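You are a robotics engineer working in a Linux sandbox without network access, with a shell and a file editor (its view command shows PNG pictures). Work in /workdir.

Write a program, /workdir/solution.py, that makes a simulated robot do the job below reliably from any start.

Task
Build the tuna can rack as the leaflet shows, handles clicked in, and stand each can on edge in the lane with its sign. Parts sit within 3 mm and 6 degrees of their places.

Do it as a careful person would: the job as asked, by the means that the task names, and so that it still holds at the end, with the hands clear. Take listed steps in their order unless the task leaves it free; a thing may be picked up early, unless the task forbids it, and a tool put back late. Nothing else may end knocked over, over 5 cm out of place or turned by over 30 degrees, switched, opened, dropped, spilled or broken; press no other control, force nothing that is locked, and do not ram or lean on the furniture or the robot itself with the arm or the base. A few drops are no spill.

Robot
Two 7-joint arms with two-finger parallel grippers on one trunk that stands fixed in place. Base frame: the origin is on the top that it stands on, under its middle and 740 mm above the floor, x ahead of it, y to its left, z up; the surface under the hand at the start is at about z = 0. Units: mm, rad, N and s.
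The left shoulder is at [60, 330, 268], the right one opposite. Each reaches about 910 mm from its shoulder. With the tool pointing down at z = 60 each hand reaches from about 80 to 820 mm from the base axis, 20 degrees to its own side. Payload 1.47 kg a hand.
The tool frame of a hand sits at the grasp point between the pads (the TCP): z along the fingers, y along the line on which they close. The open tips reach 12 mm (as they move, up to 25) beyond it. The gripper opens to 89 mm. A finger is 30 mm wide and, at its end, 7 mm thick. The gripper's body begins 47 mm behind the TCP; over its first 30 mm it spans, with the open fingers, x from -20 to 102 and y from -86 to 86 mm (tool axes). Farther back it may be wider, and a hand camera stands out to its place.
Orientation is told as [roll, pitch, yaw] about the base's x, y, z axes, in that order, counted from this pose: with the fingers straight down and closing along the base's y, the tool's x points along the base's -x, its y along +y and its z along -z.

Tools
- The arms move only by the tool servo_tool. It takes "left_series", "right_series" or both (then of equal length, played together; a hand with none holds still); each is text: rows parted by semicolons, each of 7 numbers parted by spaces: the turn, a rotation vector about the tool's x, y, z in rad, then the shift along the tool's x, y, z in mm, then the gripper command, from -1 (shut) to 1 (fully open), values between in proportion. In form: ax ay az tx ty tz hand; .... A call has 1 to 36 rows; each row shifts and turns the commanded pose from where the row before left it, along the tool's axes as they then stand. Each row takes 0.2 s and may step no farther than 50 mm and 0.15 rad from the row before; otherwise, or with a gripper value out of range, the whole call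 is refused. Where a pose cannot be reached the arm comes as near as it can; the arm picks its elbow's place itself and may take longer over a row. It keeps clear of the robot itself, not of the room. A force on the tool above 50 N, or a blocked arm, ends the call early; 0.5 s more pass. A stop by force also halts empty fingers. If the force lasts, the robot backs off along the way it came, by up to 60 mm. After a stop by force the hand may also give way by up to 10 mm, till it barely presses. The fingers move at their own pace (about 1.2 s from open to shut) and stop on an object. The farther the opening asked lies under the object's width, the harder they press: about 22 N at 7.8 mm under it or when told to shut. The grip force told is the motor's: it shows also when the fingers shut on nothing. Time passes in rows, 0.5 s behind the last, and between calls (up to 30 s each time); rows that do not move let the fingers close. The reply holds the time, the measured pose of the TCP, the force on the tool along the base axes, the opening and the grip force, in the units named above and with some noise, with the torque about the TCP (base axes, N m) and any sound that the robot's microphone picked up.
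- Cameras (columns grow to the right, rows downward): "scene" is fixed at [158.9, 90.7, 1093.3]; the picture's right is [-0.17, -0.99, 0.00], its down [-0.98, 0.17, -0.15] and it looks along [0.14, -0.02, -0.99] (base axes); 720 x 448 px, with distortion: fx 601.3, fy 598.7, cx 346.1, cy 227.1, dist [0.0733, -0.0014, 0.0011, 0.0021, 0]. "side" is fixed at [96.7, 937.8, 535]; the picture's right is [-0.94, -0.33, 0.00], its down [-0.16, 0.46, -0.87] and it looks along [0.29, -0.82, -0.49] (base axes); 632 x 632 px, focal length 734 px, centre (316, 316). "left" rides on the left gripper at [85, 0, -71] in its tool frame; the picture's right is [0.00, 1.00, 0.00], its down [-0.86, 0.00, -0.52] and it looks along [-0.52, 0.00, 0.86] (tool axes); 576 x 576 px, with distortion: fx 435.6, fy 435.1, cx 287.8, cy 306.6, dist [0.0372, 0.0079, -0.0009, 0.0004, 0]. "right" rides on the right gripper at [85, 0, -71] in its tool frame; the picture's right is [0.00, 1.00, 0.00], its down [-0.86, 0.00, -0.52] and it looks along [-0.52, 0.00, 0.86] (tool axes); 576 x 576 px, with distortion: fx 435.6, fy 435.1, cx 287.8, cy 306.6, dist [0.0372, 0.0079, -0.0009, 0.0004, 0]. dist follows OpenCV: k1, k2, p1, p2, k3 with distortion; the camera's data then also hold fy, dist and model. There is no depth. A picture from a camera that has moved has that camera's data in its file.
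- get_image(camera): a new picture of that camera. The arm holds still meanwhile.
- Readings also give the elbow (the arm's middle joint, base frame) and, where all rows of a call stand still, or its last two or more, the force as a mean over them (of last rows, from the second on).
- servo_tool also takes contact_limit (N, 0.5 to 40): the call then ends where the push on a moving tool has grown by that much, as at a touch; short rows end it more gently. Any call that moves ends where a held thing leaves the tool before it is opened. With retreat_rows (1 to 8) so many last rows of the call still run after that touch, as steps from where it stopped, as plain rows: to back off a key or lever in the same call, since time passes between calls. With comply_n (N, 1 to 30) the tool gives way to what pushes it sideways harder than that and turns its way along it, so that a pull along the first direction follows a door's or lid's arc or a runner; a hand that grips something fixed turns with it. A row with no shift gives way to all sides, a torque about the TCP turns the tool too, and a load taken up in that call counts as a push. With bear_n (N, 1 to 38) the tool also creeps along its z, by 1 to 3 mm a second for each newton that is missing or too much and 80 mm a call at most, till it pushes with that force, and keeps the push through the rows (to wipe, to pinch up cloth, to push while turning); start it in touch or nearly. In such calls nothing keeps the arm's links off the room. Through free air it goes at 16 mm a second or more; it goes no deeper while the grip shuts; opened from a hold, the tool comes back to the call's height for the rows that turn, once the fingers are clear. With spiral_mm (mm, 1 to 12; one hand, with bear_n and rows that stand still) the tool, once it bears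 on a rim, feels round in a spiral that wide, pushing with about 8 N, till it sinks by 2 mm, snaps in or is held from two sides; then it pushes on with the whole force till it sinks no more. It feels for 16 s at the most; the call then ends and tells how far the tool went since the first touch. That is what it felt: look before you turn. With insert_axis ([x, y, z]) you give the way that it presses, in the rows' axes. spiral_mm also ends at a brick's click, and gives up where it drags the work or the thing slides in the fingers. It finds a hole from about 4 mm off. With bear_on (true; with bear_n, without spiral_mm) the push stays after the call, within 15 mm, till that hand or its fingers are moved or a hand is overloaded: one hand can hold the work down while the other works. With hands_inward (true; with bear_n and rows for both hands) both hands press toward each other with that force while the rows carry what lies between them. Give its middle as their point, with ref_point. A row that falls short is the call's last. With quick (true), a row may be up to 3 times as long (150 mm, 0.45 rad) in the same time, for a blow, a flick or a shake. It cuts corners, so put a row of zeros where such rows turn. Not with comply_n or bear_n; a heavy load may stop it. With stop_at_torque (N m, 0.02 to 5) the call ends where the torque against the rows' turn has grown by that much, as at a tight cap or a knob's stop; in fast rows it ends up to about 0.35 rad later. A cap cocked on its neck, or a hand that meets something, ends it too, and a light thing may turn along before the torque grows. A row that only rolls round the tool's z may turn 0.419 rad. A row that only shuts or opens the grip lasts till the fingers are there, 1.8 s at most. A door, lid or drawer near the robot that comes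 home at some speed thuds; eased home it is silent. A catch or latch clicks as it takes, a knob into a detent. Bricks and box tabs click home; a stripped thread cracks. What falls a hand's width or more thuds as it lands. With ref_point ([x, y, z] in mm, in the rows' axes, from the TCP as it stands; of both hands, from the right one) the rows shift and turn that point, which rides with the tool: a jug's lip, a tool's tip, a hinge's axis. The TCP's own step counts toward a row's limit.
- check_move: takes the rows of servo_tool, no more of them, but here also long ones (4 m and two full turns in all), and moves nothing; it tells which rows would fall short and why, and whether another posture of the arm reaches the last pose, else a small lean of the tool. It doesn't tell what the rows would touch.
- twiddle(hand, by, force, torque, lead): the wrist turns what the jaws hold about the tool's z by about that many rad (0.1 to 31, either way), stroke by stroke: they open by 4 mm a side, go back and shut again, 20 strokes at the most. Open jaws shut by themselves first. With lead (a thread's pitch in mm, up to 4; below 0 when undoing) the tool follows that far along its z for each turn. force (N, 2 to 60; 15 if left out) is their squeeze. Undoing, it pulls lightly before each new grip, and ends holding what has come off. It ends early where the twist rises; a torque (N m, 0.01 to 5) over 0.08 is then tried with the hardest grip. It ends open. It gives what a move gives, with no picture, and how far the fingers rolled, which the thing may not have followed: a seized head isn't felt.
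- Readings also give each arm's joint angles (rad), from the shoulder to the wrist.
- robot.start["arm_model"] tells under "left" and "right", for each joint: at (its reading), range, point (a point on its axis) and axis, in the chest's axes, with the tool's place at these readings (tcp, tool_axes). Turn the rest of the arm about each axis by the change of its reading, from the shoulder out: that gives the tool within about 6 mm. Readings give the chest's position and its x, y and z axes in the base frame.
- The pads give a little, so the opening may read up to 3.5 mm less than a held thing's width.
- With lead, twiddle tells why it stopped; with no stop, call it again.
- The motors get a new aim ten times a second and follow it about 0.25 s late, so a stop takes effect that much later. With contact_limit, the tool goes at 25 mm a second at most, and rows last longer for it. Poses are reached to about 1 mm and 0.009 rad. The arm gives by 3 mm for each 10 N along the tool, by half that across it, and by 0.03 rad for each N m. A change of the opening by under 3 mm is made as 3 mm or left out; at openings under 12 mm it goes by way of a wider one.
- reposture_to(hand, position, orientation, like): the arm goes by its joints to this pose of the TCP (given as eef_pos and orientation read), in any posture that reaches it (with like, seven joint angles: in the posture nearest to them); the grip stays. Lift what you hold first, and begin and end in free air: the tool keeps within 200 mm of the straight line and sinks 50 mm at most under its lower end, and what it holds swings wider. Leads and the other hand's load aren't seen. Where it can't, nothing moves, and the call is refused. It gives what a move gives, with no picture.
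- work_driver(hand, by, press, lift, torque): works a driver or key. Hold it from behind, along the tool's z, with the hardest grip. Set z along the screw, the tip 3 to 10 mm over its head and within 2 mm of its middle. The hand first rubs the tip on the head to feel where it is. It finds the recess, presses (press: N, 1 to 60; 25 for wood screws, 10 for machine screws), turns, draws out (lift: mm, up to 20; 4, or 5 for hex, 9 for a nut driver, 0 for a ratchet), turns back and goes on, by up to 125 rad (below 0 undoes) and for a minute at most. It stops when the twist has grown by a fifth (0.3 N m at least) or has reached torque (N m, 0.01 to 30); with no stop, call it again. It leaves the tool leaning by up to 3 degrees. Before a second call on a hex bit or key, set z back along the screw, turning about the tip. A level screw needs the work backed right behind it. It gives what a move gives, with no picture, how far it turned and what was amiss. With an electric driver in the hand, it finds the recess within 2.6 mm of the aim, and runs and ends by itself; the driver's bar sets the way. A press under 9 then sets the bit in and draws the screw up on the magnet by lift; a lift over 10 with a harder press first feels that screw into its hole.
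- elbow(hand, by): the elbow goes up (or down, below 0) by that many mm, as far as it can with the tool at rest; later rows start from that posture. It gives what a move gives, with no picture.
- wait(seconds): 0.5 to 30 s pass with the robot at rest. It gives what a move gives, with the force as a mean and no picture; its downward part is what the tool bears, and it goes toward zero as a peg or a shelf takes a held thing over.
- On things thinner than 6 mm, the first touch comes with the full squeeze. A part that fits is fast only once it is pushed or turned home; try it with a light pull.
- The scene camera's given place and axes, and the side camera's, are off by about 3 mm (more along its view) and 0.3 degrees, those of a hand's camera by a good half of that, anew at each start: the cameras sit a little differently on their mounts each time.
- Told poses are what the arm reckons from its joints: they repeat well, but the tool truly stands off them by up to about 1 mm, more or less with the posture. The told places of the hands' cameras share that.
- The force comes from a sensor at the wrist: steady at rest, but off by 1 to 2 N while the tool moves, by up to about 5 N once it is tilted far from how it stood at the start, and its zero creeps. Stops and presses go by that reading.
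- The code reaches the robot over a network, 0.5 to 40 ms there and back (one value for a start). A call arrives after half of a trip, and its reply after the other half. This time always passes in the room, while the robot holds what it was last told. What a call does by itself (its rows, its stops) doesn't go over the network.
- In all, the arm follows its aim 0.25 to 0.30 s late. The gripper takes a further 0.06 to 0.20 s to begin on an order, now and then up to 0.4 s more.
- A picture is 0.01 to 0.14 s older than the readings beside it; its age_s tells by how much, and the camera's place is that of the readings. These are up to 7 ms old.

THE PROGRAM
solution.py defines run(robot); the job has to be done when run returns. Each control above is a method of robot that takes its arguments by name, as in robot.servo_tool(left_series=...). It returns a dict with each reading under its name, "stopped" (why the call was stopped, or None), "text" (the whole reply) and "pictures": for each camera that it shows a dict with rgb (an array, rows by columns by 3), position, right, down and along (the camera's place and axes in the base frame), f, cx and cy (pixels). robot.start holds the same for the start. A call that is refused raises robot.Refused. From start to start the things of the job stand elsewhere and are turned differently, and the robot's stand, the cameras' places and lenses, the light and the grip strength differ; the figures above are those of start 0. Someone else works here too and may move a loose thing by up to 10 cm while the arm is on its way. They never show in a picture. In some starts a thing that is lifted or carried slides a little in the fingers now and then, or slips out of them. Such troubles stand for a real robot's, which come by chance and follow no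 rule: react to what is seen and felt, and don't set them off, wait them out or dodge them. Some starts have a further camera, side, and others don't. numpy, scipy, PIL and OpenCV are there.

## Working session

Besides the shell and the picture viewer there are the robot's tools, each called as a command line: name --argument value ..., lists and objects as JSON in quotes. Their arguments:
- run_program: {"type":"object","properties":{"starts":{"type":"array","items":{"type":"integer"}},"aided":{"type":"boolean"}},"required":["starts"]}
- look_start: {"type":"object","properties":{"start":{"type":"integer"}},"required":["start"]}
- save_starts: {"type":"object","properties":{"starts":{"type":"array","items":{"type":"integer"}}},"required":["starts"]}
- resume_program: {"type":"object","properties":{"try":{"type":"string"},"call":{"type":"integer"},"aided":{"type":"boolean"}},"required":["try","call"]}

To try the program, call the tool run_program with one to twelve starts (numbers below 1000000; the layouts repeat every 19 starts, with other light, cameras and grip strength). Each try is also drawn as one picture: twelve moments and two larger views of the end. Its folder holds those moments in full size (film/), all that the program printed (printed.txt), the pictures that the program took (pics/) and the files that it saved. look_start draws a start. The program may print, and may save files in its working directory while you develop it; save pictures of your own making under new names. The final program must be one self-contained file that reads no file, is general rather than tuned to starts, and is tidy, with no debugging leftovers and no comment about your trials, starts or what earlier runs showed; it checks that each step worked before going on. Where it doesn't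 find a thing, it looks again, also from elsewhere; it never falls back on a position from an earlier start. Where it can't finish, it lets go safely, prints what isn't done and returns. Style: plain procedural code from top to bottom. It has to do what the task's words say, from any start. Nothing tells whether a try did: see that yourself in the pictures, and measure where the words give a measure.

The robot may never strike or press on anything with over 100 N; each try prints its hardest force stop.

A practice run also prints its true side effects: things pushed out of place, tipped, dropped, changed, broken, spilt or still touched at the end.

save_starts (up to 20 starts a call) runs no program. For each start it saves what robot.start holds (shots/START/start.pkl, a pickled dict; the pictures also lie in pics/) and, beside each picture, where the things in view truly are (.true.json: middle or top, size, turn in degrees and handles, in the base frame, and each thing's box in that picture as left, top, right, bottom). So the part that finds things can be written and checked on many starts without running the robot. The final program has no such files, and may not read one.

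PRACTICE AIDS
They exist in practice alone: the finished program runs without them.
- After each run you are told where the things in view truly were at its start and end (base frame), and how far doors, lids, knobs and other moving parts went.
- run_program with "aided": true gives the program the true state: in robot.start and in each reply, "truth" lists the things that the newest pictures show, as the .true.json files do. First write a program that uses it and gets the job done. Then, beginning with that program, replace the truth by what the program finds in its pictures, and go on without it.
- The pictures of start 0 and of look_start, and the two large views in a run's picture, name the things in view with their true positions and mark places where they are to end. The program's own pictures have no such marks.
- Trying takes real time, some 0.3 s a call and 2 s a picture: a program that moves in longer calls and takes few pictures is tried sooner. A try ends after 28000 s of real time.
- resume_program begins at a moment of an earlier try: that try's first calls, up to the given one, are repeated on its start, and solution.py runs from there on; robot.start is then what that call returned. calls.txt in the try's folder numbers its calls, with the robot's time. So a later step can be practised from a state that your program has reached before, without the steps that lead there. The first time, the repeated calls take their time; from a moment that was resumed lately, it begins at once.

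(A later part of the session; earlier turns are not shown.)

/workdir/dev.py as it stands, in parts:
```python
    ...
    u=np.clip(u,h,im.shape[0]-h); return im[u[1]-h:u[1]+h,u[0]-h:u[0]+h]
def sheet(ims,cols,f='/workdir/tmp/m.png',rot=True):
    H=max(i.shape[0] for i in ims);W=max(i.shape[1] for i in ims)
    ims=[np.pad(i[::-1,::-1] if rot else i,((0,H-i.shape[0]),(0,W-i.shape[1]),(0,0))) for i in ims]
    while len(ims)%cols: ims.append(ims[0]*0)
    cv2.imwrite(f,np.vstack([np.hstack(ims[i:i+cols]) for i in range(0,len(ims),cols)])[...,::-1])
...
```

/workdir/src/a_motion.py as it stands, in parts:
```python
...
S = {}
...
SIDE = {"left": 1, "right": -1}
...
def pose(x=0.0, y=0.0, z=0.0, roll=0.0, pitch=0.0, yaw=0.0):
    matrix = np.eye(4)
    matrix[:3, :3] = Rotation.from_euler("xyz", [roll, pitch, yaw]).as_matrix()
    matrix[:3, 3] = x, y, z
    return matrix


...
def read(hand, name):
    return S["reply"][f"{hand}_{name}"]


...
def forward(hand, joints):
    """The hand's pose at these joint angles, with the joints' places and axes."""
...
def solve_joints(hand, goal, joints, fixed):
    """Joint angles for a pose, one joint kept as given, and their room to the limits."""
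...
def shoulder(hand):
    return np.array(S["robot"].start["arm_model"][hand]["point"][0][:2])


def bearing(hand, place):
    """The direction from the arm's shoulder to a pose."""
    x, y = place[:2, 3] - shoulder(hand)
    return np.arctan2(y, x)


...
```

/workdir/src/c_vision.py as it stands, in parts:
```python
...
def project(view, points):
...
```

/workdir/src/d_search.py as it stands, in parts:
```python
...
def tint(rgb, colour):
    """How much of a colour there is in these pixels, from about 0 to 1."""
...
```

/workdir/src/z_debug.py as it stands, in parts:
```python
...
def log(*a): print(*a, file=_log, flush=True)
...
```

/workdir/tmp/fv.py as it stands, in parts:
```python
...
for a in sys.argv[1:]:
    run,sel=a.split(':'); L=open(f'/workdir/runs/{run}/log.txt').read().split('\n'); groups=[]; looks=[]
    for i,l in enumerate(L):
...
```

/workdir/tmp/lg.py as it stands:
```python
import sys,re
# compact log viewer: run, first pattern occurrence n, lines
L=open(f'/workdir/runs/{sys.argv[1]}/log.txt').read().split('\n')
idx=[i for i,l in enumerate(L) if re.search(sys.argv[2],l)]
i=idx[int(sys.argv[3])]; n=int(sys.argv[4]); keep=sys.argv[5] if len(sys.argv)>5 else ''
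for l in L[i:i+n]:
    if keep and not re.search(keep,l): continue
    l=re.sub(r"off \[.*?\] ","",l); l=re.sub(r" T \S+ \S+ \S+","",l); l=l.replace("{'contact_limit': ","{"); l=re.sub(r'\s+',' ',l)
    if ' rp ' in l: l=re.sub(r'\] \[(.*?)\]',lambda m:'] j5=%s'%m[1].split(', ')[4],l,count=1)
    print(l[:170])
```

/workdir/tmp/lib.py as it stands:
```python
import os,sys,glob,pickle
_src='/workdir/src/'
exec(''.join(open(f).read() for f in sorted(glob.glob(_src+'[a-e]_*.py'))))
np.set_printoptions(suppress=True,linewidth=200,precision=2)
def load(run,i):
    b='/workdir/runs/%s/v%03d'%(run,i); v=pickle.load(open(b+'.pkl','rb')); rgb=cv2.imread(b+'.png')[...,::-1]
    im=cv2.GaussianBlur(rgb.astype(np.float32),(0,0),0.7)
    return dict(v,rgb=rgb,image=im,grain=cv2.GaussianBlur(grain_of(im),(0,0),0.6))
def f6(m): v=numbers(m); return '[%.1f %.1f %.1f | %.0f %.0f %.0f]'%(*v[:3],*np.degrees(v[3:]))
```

run_program --starts '[101,103,104,105,106,107,109,110]' --aided true

```text
start 101: the program ran to its end; ended at 610 s after 514 calls; force stops 0; side effects: none; picture: runs/030_start101/film.png
truly, at the start (base frame, mm): can rack base middle [312.0, 84.0, 7.0], turned -5.0 degrees; lane panel middle [365.0, 500.0, 30.0], turned -2.0 degrees; lane panel middle [364.0, 455.0, 30.0], turned -2.0 degrees; lane panel middle [363.0, 410.0, 30.0], turned -2.0 degrees; lane panel middle [361.0, 365.0, 30.0], turned -2.0 degrees; cross rail middle [238.0, 424.0, 27.0], turned -92.0 degrees; cross rail middle [193.0, 426.0, 27.0], turned -92.0 degrees; brine sign middle [217.0, -202.0, 28.0], turned -91.0 degrees; brine tuna can middle [407.0, -289.0, 43.0], turned 179.0 degrees; brine tuna can middle [319.0, -118.0, 43.0], turned 179.0 degrees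; oil sign middle [216.0, -287.0, 28.0], turned -91.0 degrees; oil tuna can middle [409.0, -119.0, 43.0], turned 179.0 degrees; oil tuna can middle [318.0, -203.0, 43.0], turned 179.0 degrees; chilli sign middle [218.0, -117.0, 28.0], turned -91.0 degrees; chilli tuna can middle [408.0, -204.0, 43.0], turned 179.0 degrees; chilli tuna can middle [317.0, -288.0, 43.0], turned 179.0 degrees
truly, at the end (base frame, mm): can rack base middle [311.0, 82.0, 7.0], turned -4.0 degrees; lane panel middle [395.0, 88.0, 26.0], turned -94.0 degrees; lane panel middle [340.0, 92.0, 26.0], turned -94.0 degrees; lane panel middle [285.0, 96.0, 26.0], turned -94.0 degrees; lane panel middle [230.0, 101.0, 26.0], turned -94.0 degrees; cross rail middle [318.0, 168.0, 33.0], turned 176.0 degrees; cross rail middle [307.0, 20.0, 33.0], turned -4.0 degrees; brine sign middle [151.0, 178.0, 3.0], turned 93.0 degrees; brine tuna can middle [406.0, -289.0, 43.0], turned 179.0 degrees; brine tuna can middle [319.0, -118.0, 43.0], turned 179.0 degrees; oil sign middle [216.0, -287.0, 28.0], turned -91.0 degrees; oil tuna can middle [409.0, -119.0, 43.0], turned 179.0 degrees; oil tuna can middle [318.0, -203.0, 43.0], turned 179.0 degrees; chilli sign middle [218.0, -117.0, 28.0], turned -91.0 degrees; chilli tuna can middle [408.0, -204.0, 43.0], turned 179.0 degrees; chilli tuna can middle [317.0, -288.0, 43.0], turned 179.0 degrees
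slide 2 6.1; slide 5 2.1; LOST 8 put  253,-4,157 c359; F 221,-4,17/91; r91; g-; g+; Stopped: the right arm cannot get to [139. 196.  20.]. Not put in: blue sign, yellow sign, red sign.
LOST 8 pick 150,177,170 c424;

start 103: the program ran to its end; ended at 2316 s after 1351 calls; force stops 0; side effects: none; picture: runs/030_start103/film.png
truly, at the start (base frame, mm): can rack base middle [342.0, 111.0, 7.0], turned -94.0 degrees; lane panel middle [415.0, 510.0, 30.0], turned 0.0 degrees; lane panel middle [415.0, 465.0, 30.0], turned 0.0 degrees; lane panel middle [415.0, 420.0, 30.0], turned 0.0 degrees; lane panel middle [415.0, 375.0, 30.0], turned 0.0 degrees; cross rail middle [290.0, 430.0, 27.0], turned -90.0 degrees; cross rail middle [245.0, 430.0, 27.0], turned -90.0 degrees; brine sign middle [265.0, -200.0, 28.0], turned -90.0 degrees; brine tuna can middle [456.0, -285.0, 43.0], turned -180.0 degrees; brine tuna can middle [366.0, -115.0, 43.0], turned -180.0 degrees; oil sign middle [265.0, -285.0, 28.0], turned -90.0 degrees; oil tuna can middle [456.0, -115.0, 43.0], turned -180.0 degrees; oil tuna can middle [366.0, -200.0, 43.0], turned -180.0 degrees; chilli sign middle [265.0, -115.0, 28.0], turned -90.0 degrees; chilli tuna can middle [456.0, -200.0, 43.0], turned -180.0 degrees; chilli tuna can middle [366.0, -285.0, 43.0], turned -180.0 degrees
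truly, at the end (base frame, mm): can rack base middle [342.0, 111.0, 7.0], turned -95.0 degrees; lane panel middle [347.0, 28.0, 26.0], turned -5.0 degrees; lane panel middle [352.0, 82.0, 26.0], turned -5.0 degrees; lane panel middle [362.0, 192.0, 26.0], turned -5.0 degrees; lane panel middle [357.0, 137.0, 26.0], turned -5.0 degrees; cross rail middle [280.0, 116.0, 33.0], turned -95.0 degrees; cross rail middle [428.0, 103.0, 33.0], turned 85.0 degrees; brine sign middle [258.0, 174.0, 23.0], turned 85.0 degrees; brine tuna can middle [456.0, -285.0, 43.0], turned -180.0 degrees; brine tuna can middle [365.0, -115.0, 43.0], turned -180.0 degrees; oil sign middle [252.0, 119.0, 23.0], turned -95.0 degrees; oil tuna can middle [455.0, -115.0, 43.0], turned -180.0 degrees; oil tuna can middle [365.0, -200.0, 43.0], turned -180.0 degrees; chilli sign middle [248.0, 64.0, 23.0], turned -95.0 degrees; chilli tuna can middle [455.0, -200.0, 43.0], turned 0.0 degrees; chilli tuna can middle [366.0, -285.0, 43.0], turned -180.0 degrees
slide 1 3.2; slide 7 14.8; LOST 8 put  258,-201,105 c347; F 280,-193,19/110; r110; g+; handed; LOST 8 put  255,60,170 c411; F 268,54,32/89; r13; g-; g-; sh; F 270,57,30/2; r88; g-; g-; sh; F 271,61,30/1; r90; g-; g-; sh; F 266,58,30/11; r12; g-; g-; sh; F 264,55,31/90; r18; g-; g-; sh; F 257,63,31/1; r2; g-; g-; sh; F 259,82,31/1; r1; g-; g-; sh; F 221,85,9/62; r119; g+; handed; slide 8 3.1; LOST 9 put  258,27,169 c887; F 264,-41,5/91; r88; g-; g+; laid 144,-120; F 142,-122,4/89; r89; g-; g-; sh; F 146,-120,3/89; r90; g+; handed; LOST 9 put  230,-75,170 c1067; F 228,-67,29/90; r0; g+; LOST 10 put  263,-118,153 c1169; F; LOST 10 put  258,-48,169 c1208; F; F; F 252,-32,18/0; r1; g+; slide 10 2.7; The rack is built and filled.

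start 104: the program ran to its end; ended at 1541 s after 911 calls; force stops 0; side effects: none; picture: runs/030_start104/film.png
truly, at the start (base frame, mm): can rack base middle [335.0, 152.0, 7.0], turned -90.0 degrees; lane panel middle [415.0, 560.0, 30.0], turned 0.0 degrees; lane panel middle [415.0, 515.0, 30.0], turned 0.0 degrees; lane panel middle [415.0, 470.0, 30.0], turned 0.0 degrees; lane panel middle [415.0, 425.0, 30.0], turned 0.0 degrees; cross rail middle [290.0, 480.0, 27.0], turned -90.0 degrees; cross rail middle [245.0, 480.0, 27.0], turned -90.0 degrees; brine sign middle [252.0, -135.0, 28.0], turned -94.0 degrees; brine tuna can middle [437.0, -231.0, 43.0], turned 176.0 degrees; brine tuna can middle [358.0, -56.0, 43.0], turned 176.0 degrees; oil sign middle [247.0, -219.0, 28.0], turned -94.0 degrees; oil tuna can middle [448.0, -61.0, 43.0], turned 176.0 degrees; oil tuna can middle [353.0, -141.0, 43.0], turned 176.0 degrees; chilli sign middle [257.0, -50.0, 28.0], turned -94.0 degrees; chilli tuna can middle [442.0, -146.0, 43.0], turned 176.0 degrees; chilli tuna can middle [347.0, -226.0, 43.0], turned 176.0 degrees
truly, at the end (base frame, mm): can rack base middle [341.0, 152.0, 7.0], turned -90.0 degrees; lane panel middle [352.0, 234.0, 26.0], turned -180.0 degrees; lane panel middle [353.0, 70.0, 26.0], turned 0.0 degrees; lane panel middle [353.0, 125.0, 26.0], turned 1.0 degrees; lane panel middle [352.0, 180.0, 26.0], turned 0.0 degrees; cross rail middle [426.0, 153.0, 33.0], turned -89.0 degrees; cross rail middle [278.0, 151.0, 33.0], turned -89.0 degrees; brine sign middle [250.0, 206.0, 23.0], turned 90.0 degrees; brine tuna can middle [438.0, -231.0, 43.0], turned 177.0 degrees; brine tuna can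 middle [359.0, -56.0, 43.0], turned 177.0 degrees; oil sign middle [246.0, 14.0, 26.0], turned 91.0 degrees; oil tuna can middle [448.0, -62.0, 43.0], turned 177.0 degrees; oil tuna can middle [354.0, -141.0, 43.0], turned 177.0 degrees; chilli sign middle [258.0, -51.0, 28.0], turned -93.0 degrees; chilli tuna can middle [444.0, -146.0, 43.0], turned 177.0 degrees; chilli tuna can middle [349.0, -226.0, 43.0], turned 177.0 degrees
LOST 8 put  249,-135,169 c334; F 253,-136,27/88; r168; g-; g+; laid 151,108; F 150,108,2/90; r90; g+; handed; LOST 8 put  216,-198,100 c445; F 215,-205,28/90; r0; g+; LOST 9 put  248,6,170 c556; F; F; F 298,33,59/74; r-; F 361,19,74/87; r-; r-; F; F; F 160,-467,41/100; r-; F; F 300,161,50/90; r-; r-; r-; F 242,9,24/88; r-; Stopped: found no sign to take. Not put in: yellow sign, red sign.
LOST 9 pick 242,9,150 c879;

start 105: the program ran to its end; ended at 1930 s after 1053 calls; force stops 1, the hardest at 50 N; side effects: none; picture: runs/030_start105/film.png
truly, at the start (base frame, mm): can rack base middle [257.0, 49.0, 7.0], turned 160.0 degrees; lane panel middle [370.0, 460.0, 30.0], turned -1.0 degrees; lane panel middle [370.0, 415.0, 30.0], turned -1.0 degrees; lane panel middle [369.0, 370.0, 30.0], turned -1.0 degrees; lane panel middle [369.0, 325.0, 30.0], turned -1.0 degrees; cross rail middle [244.0, 381.0, 27.0], turned -91.0 degrees; cross rail middle [199.0, 382.0, 27.0], turned -91.0 degrees; brine sign middle [215.0, -250.0, 28.0], turned -90.0 degrees; brine tuna can middle [406.0, -335.0, 43.0], turned -180.0 degrees; brine tuna can middle [316.0, -165.0, 43.0], turned -180.0 degrees; oil sign middle [215.0, -335.0, 28.0], turned -90.0 degrees; oil tuna can middle [406.0, -165.0, 43.0], turned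 -180.0 degrees; oil tuna can middle [316.0, -250.0, 43.0], turned -180.0 degrees; chilli sign middle [215.0, -165.0, 28.0], turned -90.0 degrees; chilli tuna can middle [406.0, -250.0, 43.0], turned -180.0 degrees; chilli tuna can middle [316.0, -335.0, 43.0], turned -180.0 degrees
truly, at the end (base frame, mm): can rack base middle [253.0, 39.0, 7.0], turned 159.0 degrees; lane panel middle [172.0, 57.0, 26.0], turned -111.0 degrees; lane panel middle [326.0, -1.0, 26.0], turned -111.0 degrees; lane panel middle [275.0, 18.0, 26.0], turned -111.0 degrees; lane panel middle [223.0, 37.0, 26.0], turned -111.0 degrees; cross rail middle [223.0, -41.0, 33.0], turned -21.0 degrees; cross rail middle [275.0, 97.0, 33.0], turned 159.0 degrees; brine sign middle [336.0, 104.0, 23.0], turned 160.0 degrees; brine tuna can middle [406.0, -335.0, 43.0], turned -180.0 degrees; brine tuna can middle [316.0, -165.0, 43.0], turned -180.0 degrees; oil sign middle [295.0, 164.0, 3.0], turned 151.0 degrees; oil tuna can middle [406.0, -165.0, 43.0], turned -180.0 degrees; oil tuna can middle [316.0, -250.0, 43.0], turned -180.0 degrees; chilli sign middle [215.0, -165.0, 28.0], turned -90.0 degrees; chilli tuna can middle [406.0, -250.0, 43.0], turned -180.0 degrees; chilli tuna can middle [316.0, -335.0, 43.0], turned -180.0 degrees
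LOST 8 put  340,114,110 c309; F; F 526,191,25/65; r21; g+; LOST 8 put  338,108,165 c389; F 509,-26,29/29; F 543,203,7/73; F; F 537,-40,46/92; F; F; F 457,178,3/89; r90; g-; g+; laid 430,-34; F 430,-33,4/96; r83; g+; handed; LOST 9 put  280,120,162 c742; F; F; F 510,-26,32/90; F; F 551,-40,48/93; F 181,-20,41/90; r-; F 316,-51,34/92; r-; r-; F; F; F; Stopped: found no sign to take. Not put in: yellow sign, red sign.
LOST 9 pick 299,-136,280 c1007;

start 106: the program ran to its end; ended at 2656 s after 1549 calls; force stops 0; side effects: none; picture: runs/030_start106/film.png
truly, at the start (base frame, mm): can rack base middle [285.0, 100.0, 7.0], turned -90.0 degrees; lane panel middle [360.0, 497.0, 30.0], turned 1.0 degrees; lane panel middle [361.0, 452.0, 30.0], turned 1.0 degrees; lane panel middle [362.0, 407.0, 30.0], turned 1.0 degrees; lane panel middle [363.0, 362.0, 30.0], turned 1.0 degrees; cross rail middle [237.0, 414.0, 27.0], turned -89.0 degrees; cross rail middle [192.0, 413.0, 27.0], turned -89.0 degrees; brine sign middle [216.0, -201.0, 28.0], turned -88.0 degrees; brine tuna can middle [409.0, -279.0, 43.0], turned -178.0 degrees; brine tuna can middle [314.0, -112.0, 43.0], turned -178.0 degrees; oil sign middle [218.0, -286.0, 28.0], turned -88.0 degrees; oil tuna can middle [404.0, -110.0, 43.0], turned -178.0 degrees; oil tuna can middle [316.0, -197.0, 43.0], turned -178.0 degrees; chilli sign middle [213.0, -116.0, 28.0], turned -88.0 degrees; chilli tuna can middle [406.0, -195.0, 43.0], turned -178.0 degrees; chilli tuna can middle [319.0, -282.0, 43.0], turned -178.0 degrees
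truly, at the end (base frame, mm): can rack base middle [289.0, 100.0, 7.0], turned -90.0 degrees; lane panel middle [301.0, 18.0, 26.0], turned 0.0 degrees; lane panel middle [300.0, 73.0, 26.0], turned 0.0 degrees; lane panel middle [301.0, 183.0, 26.0], turned 0.0 degrees; lane panel middle [301.0, 128.0, 26.0], turned 0.0 degrees; cross rail middle [374.0, 100.0, 33.0], turned 90.0 degrees; cross rail middle [226.0, 101.0, 33.0], turned 90.0 degrees; brine sign middle [199.0, 156.0, 23.0], turned 89.0 degrees; brine tuna can middle [409.0, -279.0, 43.0], turned -178.0 degrees; brine tuna can middle [313.0, -112.0, 43.0], turned -178.0 degrees; oil sign middle [198.0, 101.0, 23.0], turned -90.0 degrees; oil tuna can middle [403.0, -110.0, 43.0], turned -178.0 degrees; oil tuna can middle [316.0, -197.0, 43.0], turned -178.0 degrees; chilli sign middle [117.0, 130.0, 3.0], turned 147.0 degrees; chilli tuna can middle [406.0, -194.0, 43.0], turned -178.0 degrees; chilli tuna can middle [319.0, -282.0, 43.0], turned -178.0 degrees
LOST 8 put  201,-60,170 c337; F 198,9,32/91; r179; g-; g-; sh; F 200,30,32/90; r178; g-; g-; sh; F 160,37,3/91; r87; g+; handed; LOST 8 put  200,156,108 c499; F 165,155,3/91; r89; g-; g+; laid 131,-10; F 130,-10,2/92; r89; g+; handed; LOST 9 put  203,1,170 c694; F; F; F; F 173,-39,8/75; r74; g+; handed; LOST 9 put  200,104,109 c817; F 145,71,2/90; r91; g+; handed; LOST 10 put  202,-10,169 c938; F 205,-11,31/0; r0; g+; LOST 10 put  197,32,170 c983; F 116,131,3/93; r92; g-; g-; sh; F 116,131,2/92; r92; g-; g-; sh; F 115,130,2/87; F 116,131,2/90; r92; g-; g-; sh; F 116,131,2/92; r92; g-; g-; sh; F 116,131,2/92; r92; g-; g-; sh; F 115,130,2/91; F 544,-106,66/90; r-; F 315,15,71/95; r-; r-; r-; F 520,-101,30/31; F 116,131,3/91; r92; g-; g-; sh; F 297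,132,32/91; r-; F 518,-106,39/32; r-; Stopped: found no sign to take. Not put in: red sign.
LOST 10 pick 354,5,150 c1448;

start 107: the program ran to its end; ended at 2427 s after 1342 calls; force stops 0; side effects: none; picture: runs/030_start107/film.png
truly, at the start (base frame, mm): can rack base middle [295.0, 150.0, 7.0], turned -88.0 degrees; lane panel middle [365.0, 560.0, 30.0], turned 0.0 degrees; lane panel middle [365.0, 515.0, 30.0], turned 0.0 degrees; lane panel middle [365.0, 470.0, 30.0], turned 0.0 degrees; lane panel middle [365.0, 425.0, 30.0], turned 0.0 degrees; cross rail middle [240.0, 480.0, 27.0], turned -90.0 degrees; cross rail middle [195.0, 480.0, 27.0], turned -90.0 degrees; brine sign middle [215.0, -150.0, 28.0], turned -90.0 degrees; brine tuna can middle [406.0, -235.0, 43.0], turned 180.0 degrees; brine tuna can middle [316.0, -65.0, 43.0], turned -180.0 degrees; oil sign middle [215.0, -235.0, 28.0], turned -90.0 degrees; oil tuna can middle [406.0, -65.0, 43.0], turned 180.0 degrees; oil tuna can middle [316.0, -150.0, 43.0], turned -180.0 degrees; chilli sign middle [215.0, -65.0, 28.0], turned -90.0 degrees; chilli tuna can middle [406.0, -150.0, 43.0], turned 180.0 degrees; chilli tuna can middle [316.0, -235.0, 43.0], turned -180.0 degrees
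truly, at the end (base frame, mm): can rack base middle [299.0, 151.0, 7.0], turned -88.0 degrees; lane panel middle [314.0, 69.0, 26.0], turned -178.0 degrees; lane panel middle [312.0, 124.0, 26.0], turned -178.0 degrees; lane panel middle [310.0, 179.0, 26.0], turned 2.0 degrees; lane panel middle [308.0, 234.0, 26.0], turned 2.0 degrees; cross rail middle [385.0, 154.0, 33.0], turned -88.0 degrees; cross rail middle [237.0, 149.0, 33.0], turned -88.0 degrees; brine sign middle [207.0, 202.0, 23.0], turned -88.0 degrees; brine tuna can middle [406.0, -235.0, 43.0], turned 180.0 degrees; brine tuna can middle [316.0, -65.0, 43.0], turned 180.0 degrees; oil sign middle [214.0, 149.0, 17.0], turned 91.0 degrees; oil tuna can middle [406.0, -65.0, 43.0], turned 180.0 degrees; oil tuna can middle [316.0, -155.0, 43.0], turned -180.0 degrees; chilli sign middle [215.0, -61.0, 28.0], turned -90.0 degrees; chilli tuna can middle [406.0, -150.0, 43.0], turned 180.0 degrees; chilli tuna can middle [316.0, -235.0, 43.0], turned 180.0 degrees
slide 2 6.2; not in 6; slide 6 5.9; LOST 8 put  207,-4,170 c413; F 172,16,2/90; r91; g-; g-; sh; F 176,25,3/90; r92; g-; g-; sh; F 166,32,3/90; r91; g-; g+; laid 143,104; F 143,104,2/90; r90; g+; handed; LOST 8 put  199,198,149 c670; F 154,154,1/87; r91; g-; g-; sh; F 169,168,3/90; r87; g-; g-; sh; F 162,174,2/89; r87; g+; handed; LOST 9 put  217,-137,169 c914; F 215,-99,26/90; r90; g-; solution.py:1462: UserWarning: Gimbal lock detected. Setting third angle to zero since it is not possible to uniquely determine all angles.
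  _wrap('grab', lambda r, *a: (log('  grabbed', r is not None and f6(r)), say('g+' if r is not None else 'g-')), lambda *a: log(' GRAB'))
g+; laid 429,-360; F 430,-351,3/90; r89; g+; handed; LOST 9 put  208,148,108 c1022; F; F; F; F 307,57,32/91; r-; F; F 501,32,34/7; F 316,10,69/93; r-; F; F 514,65,38/89; F; F 331,1,76/93; r-; Stopped: found no sign to take. Not put in: yellow sign, red sign.
LOST 9 pick 331,1,150 c1306;

start 109: the program ran to its end; ended at 4129 s after 2329 calls; force stops 0; side effects: none; picture: runs/030_start109/film.png
truly, at the start (base frame, mm): can rack base middle [298.0, 98.0, 7.0], turned -88.0 degrees; lane panel middle [364.0, 497.0, 30.0], turned 0.0 degrees; lane panel middle [364.0, 452.0, 30.0], turned 0.0 degrees; lane panel middle [363.0, 407.0, 30.0], turned 0.0 degrees; lane panel middle [363.0, 362.0, 30.0], turned 0.0 degrees; cross rail middle [238.0, 418.0, 27.0], turned -90.0 degrees; cross rail middle [193.0, 418.0, 27.0], turned -90.0 degrees; brine sign middle [212.0, -204.0, 28.0], turned -89.0 degrees; brine tuna can middle [404.0, -286.0, 43.0], turned -179.0 degrees; brine tuna can middle [311.0, -117.0, 43.0], turned -179.0 degrees; oil sign middle [213.0, -289.0, 28.0], turned -89.0 degrees; oil tuna can middle [401.0, -116.0, 43.0], turned -179.0 degrees; oil tuna can middle [313.0, -202.0, 43.0], turned -179.0 degrees; chilli sign middle [210.0, -119.0, 28.0], turned -89.0 degrees; chilli tuna can middle [403.0, -201.0, 43.0], turned -179.0 degrees; chilli tuna can middle [314.0, -287.0, 43.0], turned -179.0 degrees
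truly, at the end (base frame, mm): can rack base middle [301.0, 98.0, 7.0], turned -88.0 degrees; lane panel middle [316.0, 15.0, 26.0], turned -178.0 degrees; lane panel middle [312.0, 125.0, 26.0], turned 2.0 degrees; lane panel middle [310.0, 181.0, 26.0], turned 2.0 degrees; lane panel middle [314.0, 71.0, 26.0], turned 2.0 degrees; cross rail middle [387.0, 101.0, 33.0], turned 92.0 degrees; cross rail middle [239.0, 95.0, 33.0], turned 92.0 degrees; brine sign middle [209.0, 150.0, 23.0], turned 92.0 degrees; brine tuna can middle [404.0, -286.0, 43.0], turned -179.0 degrees; brine tuna can middle [311.0, -117.0, 43.0], turned -179.0 degrees; oil sign middle [211.0, 95.0, 23.0], turned 92.0 degrees; oil tuna can middle [401.0, -116.0, 43.0], turned -179.0 degrees; oil tuna can middle [313.0, -202.0, 43.0], turned -179.0 degrees; chilli sign middle [213.0, 40.0, 23.0], turned -88.0 degrees; chilli tuna can middle [403.0, -201.0, 43.0], turned -179.0 degrees; chilli tuna can middle [314.0, -287.0, 43.0], turned -179.0 degrees
not in 6; LOST 8 put  211,23,170 c385; F 200,95,16/92; r90; g+; handed; LOST 8 put  210,-24,170 c450; F 377,-245,61/88; r-; r89; g-; g+; laid 138,99; F 139,99,2/89; r88; g-; g+; laid 151,-14; F 152,-13,3/90; r90; g+; handed; LOST 9 put  205,99,107 c703; F 221,37,31/90; r89; g-; g-; sh; F 225,36,31/91; r91; g-; g-; sh; F 222,35,30/92; r90; g-; g-; sh; F 220,34,31/91; r90; g-; g-; sh; F 173,35,3/91; r88; g-; g+; laid 144,104; F 144,103,2/90; r88; g-; g+; laid 131,-14; F 132,-13,2/90; r89; g+; handed; LOST 9 put  219,74,170 c1092; F 224,74,32/89; r0; g-; g-; sh; F 223,95,32/91; r0; g-; g-; sh; F 205,98,16/90; r91; g-; g+; laid 141,-14; F 142,-14,2/89; r90; g+; handed; LOST 10 put  208,40,127 c1366; F 221,0,30/89; r89; g-; g-; sh; F 222,7,30/90; r89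; g-; g-; sh; F 224,7,31/91; r89; g-; g-; sh; F 224,7,30/91; r88; g-; g-; sh; F 220,6,31/89; r89; g-; g-; sh; F 227,-3,30/90; r89; g-; g-; sh; F 363,173,30/89; r-; r90; g-; g-; sh; F 228,0,30/90; r89; g-; g-; sh; F 228,0,30/90; r89; g-; g-; sh; F 211,7,31/90; r89; g-; g-; sh; F 209,28,30/90; r89; g-; solution.py:1462: UserWarning: Gimbal lock detected. Setting third angle to zero since it is not possible to uniquely determine all angles.
  _wrap('grab', lambda r, *a: (log('  grabbed', r is not None and f6(r)), say('g+' if r is not None else 'g-')), lambda *a: log(' GRAB'))
g+; laid 131,-13; F 139,-11,2/89; r90; g+; handed; LOST 10 put  215,41,122 c1987; F 271,231,2/93; r-; r-; r0; g-; g-; sh; F 217,44,33/92; r2; g-; g-; sh; F 362,173,31/92; r-; r89; g-; g+; laid 131,-17; F 130,-17,3/91; r89; g+; handed; The rack is built and filled.

start 110: the program ran to its end; ended at 986 s after 621 calls; force stops 0; side effects: none; picture: runs/030_start110/film.png
truly, at the start (base frame, mm): can rack base middle [289.0, 88.0, 7.0], turned -94.0 degrees; lane panel middle [357.0, 500.0, 30.0], turned 1.0 degrees; lane panel middle [357.0, 455.0, 30.0], turned 1.0 degrees; lane panel middle [357.0, 410.0, 30.0], turned 1.0 degrees; lane panel middle [358.0, 365.0, 30.0], turned 1.0 degrees; cross rail middle [232.0, 419.0, 27.0], turned -89.0 degrees; cross rail middle [187.0, 418.0, 27.0], turned -89.0 degrees; brine sign middle [211.0, -201.0, 28.0], turned -91.0 degrees; brine tuna can middle [401.0, -287.0, 43.0], turned 179.0 degrees; brine tuna can middle [313.0, -117.0, 43.0], turned 179.0 degrees; oil sign middle [210.0, -286.0, 28.0], turned -91.0 degrees; oil tuna can middle [403.0, -117.0, 43.0], turned 179.0 degrees; oil tuna can middle [312.0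, -202.0, 43.0], turned 179.0 degrees; chilli sign middle [212.0, -116.0, 28.0], turned -91.0 degrees; chilli tuna can middle [402.0, -202.0, 43.0], turned 179.0 degrees; chilli tuna can middle [311.0, -287.0, 43.0], turned 179.0 degrees
truly, at the end (base frame, mm): can rack base middle [289.0, 89.0, 7.0], turned -94.0 degrees; lane panel middle [295.0, 6.0, 26.0], turned -4.0 degrees; lane panel middle [303.0, 116.0, 26.0], turned -4.0 degrees; lane panel middle [307.0, 170.0, 26.0], turned -4.0 degrees; lane panel middle [299.0, 61.0, 26.0], turned -4.0 degrees; cross rail middle [375.0, 83.0, 33.0], turned 86.0 degrees; cross rail middle [227.0, 94.0, 33.0], turned 86.0 degrees; brine sign middle [117.0, 112.0, 3.0], turned 177.0 degrees; brine tuna can middle [401.0, -287.0, 43.0], turned 179.0 degrees; brine tuna can middle [313.0, -117.0, 43.0], turned 179.0 degrees; oil sign middle [210.0, -286.0, 28.0], turned -91.0 degrees; oil tuna can middle [403.0, -117.0, 43.0], turned 179.0 degrees; oil tuna can middle [312.0, -202.0, 43.0], turned 179.0 degrees; chilli sign middle [212.0, -116.0, 28.0], turned -91.0 degrees; chilli tuna can middle [402.0, -202.0, 43.0], turned 179.0 degrees; chilli tuna can middle [311.0, -287.0, 43.0], turned 179.0 degrees
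LOST 8 put  205,146,117 c346; F 116,110,1/92; r87; g-; g-; sh; F 116,111,1/92; r86; g-; g-; sh; F 521,-67,41/27; F; F; F 116,110,2/91; r86; g-; g-; sh; F; F 343,-473,48/63; Stopped: found no sign to take. Not put in: blue sign, yellow sign, red sign.
LOST 8 pick 300,-137,280 c584;
```

```bash
cd /workdir; python3 tmp/lg.py 030_start110 "  read" 0 34 | cut -c1-230; python3 tmp/lg.py 030_start101 " LAY OUT" 0 22 | tail -12| cut -c1-200; grep -h "  read" runs/030_*/log.txt | awk '{t=($NF=="[]")?"F":"T"; for(i=1;i<=NF;i++) if($i=="share"){m=$(i+3); for(j=4;j<=6;j++) if($(i+j)>m) m=$(i+j); print t, $2, $(i+1), m}}' | sort | awk '{printf "%s%s %s/%s  ", $1, substr($2,1,1), $3, $4} END {print ""}'
```

```text
 read blue [116.3 92.8 2.8 | 1615 32 3108] -> [117.5 129.0 2.3 | 1521 -18 -58] share 0.60 marks -0.20 0.17 0.63 0.07 [([117.0, 112.0, 3.0], 177.0, 90)]
 GRAB
 t512.7 l [117.4 111.1 170.5 | 3 -2 -2887] F -0.1 -0.3 -0.2 w 88.8 0.0 
 t514.3 l [116.8 110.8 169.8 | 3 -2 -2889] F 0.0 -0.5 -0.1 w 44.4 0.0 
 grabbed False
 LAY OUT
 GRAB
 t515.5 l [116.8 110.8 169.9 | 3 -2 -2889] F 0.1 -0.5 -0.1 w 44.4 0.1 
 t516.7 l [116.8 110.8 169.8 | 3 -2 -2889] F 0.0 -0.5 -0.2 w 47.6 0.0 
 grabbed False
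 laid False [131.184 -12.005]
 SHOVE (array([21.667, 0. ]),)
 t518.1 l [116.8 110.8 169.8 | 3 -2 -2889] F 0.1 -0.6 -0.1 w 0.0 22.8 
 t520.5 l rp [330.0 380.0 250.0 | 0 0 -1571] j5=0.009 w 0.0 
 t521.6 l [330.2 379.7 250.3 | -4 -2 -1574] F 0.2 -0.5 0.1 w 0.0 22.5 
 t522.8 r rp [373.4 -290.1 340.0 | 0 0 2020] j5=-0.002 w 36.0 
 t523.9 r [373.6 -289.7 340.2 | 0 0 2021] F 0.1 -0.5 0.1 w 36.0 0.1 
 t525.4 r [373.6 -289.7 340.1 | 0 0 2021] F 0.1 -0.4 0.1 w 88.8 0.0 
 look v037 right pick sign
 t529.0 r rp [286.6 -109.9 340.0 | 0 0 -1122] j5=0.0 w 88.8 
 t530.2 r [286.6 -110.0 339.6 | -0 -1 -1124] F 0.1 -0.7 0.0 w 88.8 0.0 
 t530.9 r [286.6 -110.0 339.6 | -0 -1 -1124] F 0.2 -0.7 0.1 w 88.8 0.1 
 look v038 right pick sign
 found sign blue
 t534.9 r rp [373.4 -290.1 340.0 | 0 0 2020] j5=0.005 w 88.8 
 t536.1 r [373.4 -289.6 339.9 | 2 -4 2019] F 0.1 -0.3 0.2 w 88.8 0.1 
 t536.8 r [373.4 -289.6 339.9 | 2 -4 2019] F 0.0 -0.4 0.3 w 88.8 0.1 
 look v039 right pick sign
 t540.4 r rp [286.6 -109.9 340.0 | 0 0 -1122] j5=-0.007 w 88.8 
 t541.5 r [286.5 -110.1 340.1 | 2 0 -1122] F 0.1 -0.6 0.1 w 88.8 0.0 
 t542.3 r [286.5 -110.1 340.1 | 2 0 -1122] F 0.2 -0.7 0.1 w 88.8 0.1 
 look v040 right pick sign
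 found sign blue
 t544.5 r rp [330.0 -380.0 250.0 | 0 0 -1571] j5=-0.002 w 88.8 
 t565.9 r [218.6 -7.3 169.7 | 5 -4 -133] F 0.2 -0.1 -0.3 w 45.6 0.0 
 t566.6 r [218.5 -7.3 169.7 | 2 -2 -132] F 0.3 0.0 -0.4 w 45.6 0.0 
 t569.2 r rp [220.9 -5.4 170.0 | 0 0 -1705] j5=0.01 w 45.6 
 t570.4 r [221.1 -5.9 139.9 | 0 -3 -1707] F 0.3 -0.3 -0.2 w 45.6 0.0 
 t572.0 r [218.5 -7.3 115.3 | 24 14 -1707] F 0.0 -0.2 -0.1 w 45.6 0.0 {5} 
 t575.7 r [220.6 -6.2 52.8 | 24 14 -1707] F 0.1 -0.4 -0.4 w 45.6 0.0 {4} 
 t578.3 r [221.0 -5.5 38.3 | 24 14 -1705] F 0.4 -0.5 0.5 w 45.6 0.0 {3} TOUCH 
 t579.7 r [220.5 -4.9 39.4 | 28 19 -1705] F -0.1 -0.5 2.7 w 36.0 27.9 
 t584.3 r [221.2 -5.1 118.9 | 29 19 -1705] F 0.1 -0.3 -0.3 w 36.0 28.0 {10} 
 grabbed [-0.0 18.0 -21.8 | 1571 -0 0]
 t585.3 r [221.2 -5.4 170.3 | 2 0 -1703] F 0.5 -0.1 -0.4 w 36.0 28.0 
 t588.5 r rp [139.3 195.8 170.0 | 0 0 -1571] j5=-0.007 FAILED None w 36.0 
Fb 0.18/0.03  Fr 0.15/0.11  Fr 0.17/0.02  Fr 0.19/0.03  Fr 0.21/0.17  Fr 0.22/0.01  Fr 0.22/0.08  Fr 0.28/0.08  Fr 0.32/0.08  Fr 0.36/0.01  Fr 0.38/0.29  Fy 0.09/0.10  Fy 0.10/0.06  Fy 0.11/0.05  Fy 0.16/-0.00  Fy 0.17/0.03  Fy 0.17/0.08  Fy 0.18/0.09  Fy 0.20/0.07  Fy 0.21/-0.02  Fy 0.22/0.16  Fy 0.24/0.10  Fy 0.25/0.04  Fy 0.31/0.10  Tb 0.43/0.14  Tb 0.47/0.62  Tb 0.48/0.48  Tb 0.49/0.17  Tb 0.50/0.62  Tb 0.51/0.12  Tb 0.52/0.17  Tb 0.52/0.68  Tb 0.53/0.14  Tb 0.53/0.55  Tb 0.56/0.14  Tb 0.56/0.17  Tb 0.57/0.70  Tb 0.58/0.63  Tb 0.60/0.59  Tb 0.60/0.61  Tb 0.60/0.63  Tb 0.60/0.63  Tb 0.61/0.12  Tb 0.61/0.55  Tb 0.61/0.57  Tb 0.61/0.59  Tb 0.61/0.62  Tb 0.62/0.10  Tb 0.65/0.51  Tb 0.65/0.63  Tb 0.65/0.63  Tb 0.66/0.61  Tb 0.67/0.75  Tb 0.69/0.72  Tb 0.74/0.47  Tb 0.74/0.70  Tb 0.75/0.51  Tb 0.78/0.71  Tb 0.78/0.71  Tr 0.47/0.08  Tr 0.49/0.10  Tr 0.49/0.18  Tr 0.49/0.28  Tr 0.51/0.29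  Tr 0.52/0.28  Tr 0.53/0.29  Tr 0.54/0.29  Tr 0.55/0.28  Tr 0.56/0.12  Tr 0.56/0.19  Tr 0.57/0.29  Tr 0.58/0.19  Tr 0.58/0.22  Tr 0.61/0.22  Tr 0.61/0.23  Tr 0.62/0.20  Tr 0.63/0.30  Tr 0.64/0.18  Tr 0.64/0.21  Tr 0.64/0.28  Tr 0.66/0.22  Tr 0.67/0.34  Tr 0.73/0.37  Ty 0.25/0.08  Ty 0.50/0.23  Ty 0.51/0.53  Ty 0.53/0.06  Ty 0.56/0.51  Ty 0.57/0.12  Ty 0.58/0.17  Ty 0.58/0.51  Ty 0.59/0.51  Ty 0.60/0.13  Ty 0.61/0.18  Ty 0.62/0.15  Ty 0.64/0.14  Ty 0.64/0.48  Ty 0.65/0.56  Ty 0.66/0.64  Ty 0.68/0.57  Ty 0.70/0.44  Ty 0.73/0.54  Ty 0.75/0.54  
```

```bash
cd /workdir; cat > tmp/t20.py <<'E'
exec(open('/workdir/tmp/lib.py').read())
class R: start=pickle.load(open(sorted(glob.glob('/workdir/shots/*/start.pkl'))[0],'rb'))
S['robot']=R; S['reply']=R.start
for h in SIDE: print(h,np.array(R.start['arm_model'][h]['range']).T, shoulder(h))
for hand,xy in (('left',(116,110)),('left',(130,140)),('left',(150,200)),('left',(100,50)),('left',(120,427)),('right',(116,110)),('right',(130,-140))):
    g0=pose(*xy,20); swing=-SIDE[hand]*bearing(hand,g0); print(hand,xy,'swing %.2f'%swing)
    for name,seed,fx in [('n0',[swing,-.3,0,2.5,0,1,0],2),('n+',[swing-.4,-.3,.5,2.5,0,1,0],2),('n-',[swing+.4,-.3,-.5,2.5,0,1,0],2),('n--',[swing+.9,-.3,-1.1,2.5,0,1,0],2),('n++',[swing-.9,-.3,1.1,2.5,0,1,0],2),('f',[swing+.9,-.4,-.9,2.7,2.6,-.7,0],4),('f2',[swing-.9,-.4,.9,2.7,-2.6,-.7,0],4)]:
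        j,room=solve_joints(hand,pose(*xy,20,yaw=bearing(hand,g0)+1.5),seed,fx); _,pts,_=forward(hand,j)
        print('  ',name,j[:6],'room %.2f'%room,'elbow',pts[3].round())
E
python3 tmp/t20.py
```

```text
left [[-3.05 -2.02 -3.05 -0.05 -3.05 -1.66 -3.05]
 [ 3.05  2.06  3.05  3.16  3.05  3.11  3.05]] [ 60. 330.]
right [[-3.05 -2.02 -3.05 -0.05 -3.05 -1.66 -3.05]
 [ 3.05  2.06  3.05  3.16  3.05  3.11  3.05]] [  60. -330.]
left (116, 110) swing 1.32
   n0 [ 1.32 -0.3   0.    3.1  -0.    0.34] room 0.06 elbow [ 51. 366. 564.]
   n+ [ 0.98 -0.32  0.5   3.09  0.43  0.37] room 0.07 elbow [ 12. 356. 561.]
   n- [ 1.67 -0.32 -0.5   3.09 -0.43  0.37] room 0.07 elbow [ 90. 376. 561.]
   n-- [ 2.11 -0.47 -1.1   3.04 -0.93  0.52] room 0.12 elbow [157. 401. 540.]
   n++ [ 0.53 -0.47  1.1   3.04  0.93  0.52] room 0.12 elbow [-60. 346. 540.]
   f [ 3.54 -0.26 -2.05  2.62  2.6  -0.45] room -0.49 elbow [132. 249. 545.]
   f2 [-0.9  -0.26  2.05  2.62 -2.6  -0.45] room 0.45 elbow [ 35. 224. 545.]
left (130, 140) swing 1.22
   n0 [ 1.22 -0.42  0.    3.19 -0.    0.37] room -0.03 elbow [ 35. 397. 557.]
   n+ [ 0.94 -0.43  0.5   3.17  0.53  0.41] room -0.01 elbow [ -9. 381. 553.]
   n- [ 1.5  -0.44 -0.5   3.17 -0.52  0.41] room -0.01 elbow [ 79. 413. 553.]
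   n-- [ 1.92 -0.61 -1.1   3.11 -1.06  0.63] room 0.05 elbow [154. 454. 522.]
   n++ [ 0.52 -0.61  1.1   3.11  1.06  0.63] room 0.05 elbow [-93. 363. 522.]
   f [ 3.23 -0.22 -1.83  2.71  2.6  -0.43] room -0.18 elbow [133. 273. 551.]
   f2 [-0.8  -0.22  1.83  2.71 -2.6  -0.43] room 0.45 elbow [ 42. 239. 551.]
left (150, 200) swing 0.97
   n0 [ 0.96 -0.77  0.    3.35 -0.    0.56] room -0.19 elbow [-35. 466. 515.]
   n+ [ 0.84 -0.77  0.5   3.33  0.62  0.61] room -0.17 elbow [-73. 440. 511.]
   n- [ 1.09 -0.77 -0.5   3.33 -0.62  0.61] room -0.17 elbow [  4. 493. 511.]
   n-- [ 1.39 -0.95 -1.1   3.27 -1.19  0.89] room -0.11 elbow [ 67. 559. 459.]
   n++ [ 0.54 -0.95  1.1   3.27  1.19  0.89] room -0.11 elbow [-157.  404.  458.]
   f [ 2.45 -0.21 -1.26  2.87  2.6  -0.39] room 0.29 elbow [126. 320. 558.]
   f2 [-0.52 -0.21  1.26  2.87 -2.6  -0.39] room 0.29 elbow [ 46. 265. 558.]
left (100, 50) swing 1.43
   n0 [ 1.43 -0.1   0.    2.91 -0.    0.33] room 0.25 elbow [ 63. 309. 565.]
   n+ [ 0.97 -0.12  0.5   2.91  0.17  0.34] room 0.25 elbow [ 45. 306. 564.]
   n- [ 1.88 -0.12 -0.5   2.91 -0.17  0.34] room 0.25 elbow [ 80. 311. 564.]
   n-- [ 2.4  -0.19 -1.1   2.89 -0.48  0.38] room 0.27 elbow [115. 317. 560.]
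   n++ [ 0.45 -0.19  1.1   2.89  0.48  0.38] room 0.27 elbow [ 10. 302. 560.]
   f [ 3.91 -0.37 -2.33  2.42  2.6  -0.53] room -0.86 elbow [133. 206. 529.]
   f2 [-1.06 -0.37  2.33  2.42 -2.6  -0.53] room 0.45 elbow [ 25. 191. 529.]
left (120, 427) swing -1.02
   n0 [-1.02 -1.94  0.    3.57 -0.    1.51] room -1.00 elbow [-94.  82. 212.]
   n+ [-0.83 -1.8   0.5   3.57  0.51  1.44] room -1.00 elbow [-120.   94.  245.]
   n- [-1.11 -1.43 -0.5   3.5  -0.57  1.13] room -1.00 elbow [-90.  87. 354.]
   n-- [-0.81 -1.15 -1.1   3.38 -1.29  1.08] room -1.00 elbow [-151.  176.  411.]
   n++ [-0.79 -1.49  1.1   3.5   1.19  1.38] room -1.00 elbow [-111.   91.  316.]
   f [ 0.04 -0.29 -0.75  3.02  2.6  -0.38] room 0.14 elbow [ 16. 368. 560.]
   f2 [-2.07 -0.28  0.75  3.02 -2.6  -0.38] room 0.14 elbow [113. 307. 560.]
right (116, 110) swing 1.44
   n0 [ 1.44  0.3   0.    2.35 -0.    0.49] room 0.81 elbow [  77. -194.  532.]
   n+ [ 0.92  0.35  0.5   2.34 -0.34  0.52] room 0.82 elbow [ 127. -201.  528.]
   n- [ 1.97  0.35 -0.5   2.34  0.34  0.52] room 0.82 elbow [  27. -188.  528.]
   n-- [ 2.56  0.67 -1.1   2.28  0.93  0.76] room 0.49 elbow [ -83. -180.  482.]
   n++ [ 0.33  0.67  1.1   2.28 -0.93  0.76] room 0.61 elbow [ 235. -221.  482.]
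   f [ 4.2  -0.76 -2.56  1.72  2.6  -0.82] room -1.15 elbow [ 148. -112.  450.]
   f2 [-1.32 -0.76  2.56  1.72 -2.6  -0.82] room 0.45 elbow [ 29. -97. 450.]
right (130, -140) swing 1.22
   n0 [ 1.22 -0.42  0.    3.19  0.    0.37] room -0.03 elbow [  35. -397.  557.]
   n+ [ 0.94 -0.44  0.5   3.17  0.53  0.42] room -0.01 elbow [  -9. -381.  553.]
   n- [ 1.5  -0.44 -0.5   3.17 -0.53  0.42] room -0.01 elbow [  79. -413.  553.]
   n-- [ 1.91 -0.61 -1.1   3.11 -1.06  0.63] room 0.05 elbow [ 154. -454.  521.]
   n++ [ 0.52 -0.61  1.1   3.11  1.06  0.63] room 0.05 elbow [ -93. -363.  522.]
   f [ 3.23 -0.22 -1.83  2.71  2.6  -0.43] room -0.17 elbow [ 133. -273.  551.]
   f2 [-0.79 -0.22  1.83  2.71 -2.6  -0.43] room 0.45 elbow [  42. -239.  551.]
```

```bash
cd /workdir; grep -h "  read" runs/030_*/log.txt | python3 -c "
import sys,re,math
for l in sys.stdin:
    m=re.search(r'-> \[.*\| (\S+) (\S+) (\S+)\] share (\S+) marks (\S+ \S+ \S+ \S+) \[\(\[(.*?)\], (\S+), (\d+)\)',l)
    if m:
        t=math.degrees(math.acos(math.cos(int(m[1])/1e3)*math.cos(int(m[2])/1e3)))
        if abs(t-int(m[8]))>12: print(l.split()[1],'est %d true %s'%(t,m[8]),m[4],m[5],m[6])
"; python3 - <<'E'
exec(open('/workdir/tmp/lib.py').read())
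import re
ims=[]
for run,p,k in (('030_start104',(246,14,26),'PICK 9'),('030_start105',(295,164,3),'PICK 9'),('030_start107',(214,149,17),'PICK 9')):
    L=open(f'/workdir/runs/{run}/log.txt').read(); L=L[L.rindex(k):]
    ids=[int(x) for x in re.findall(r'look v(\d+)',L)][:3]; row=[]; print(run,ids)
    for i in ids:
        v=load(run,i); u=project(v,np.array([p],float))[0].astype(int); h=70
        cr=lambda im:cv2.resize(cv2.copyMakeBorder(im,h,h,h,h,0)[u[1]:u[1]+2*h,u[0]:u[0]+2*h],(240,240),interpolation=cv2.INTER_CUBIC)
        row+=[cr(v['rgb'][...,::-1].copy()),cr(np.dstack([(tint(v['image'],'yellow')*255).astype(np.uint8)]*3))]
    ims.append(np.hstack(row))
cv2.imwrite('/workdir/tmp/m.png',np.vstack(ims))
E
```

```text
blue est 88 true 14 0.62 0.10 -0.01 0.01 0.10 266.0, 59.0, 32.0
blue est 90 true 15 0.61 0.11 -0.01 0.00 0.12 266.0, 62.0, 32.0
blue est 168 true 0 0.49 -0.04 0.17 0.04 0.02 252.0, -139.0, 28.0
030_start104 [62, 63, 64]
030_start105 [100, 101, 102]
030_start107 [109, 110, 111]
```

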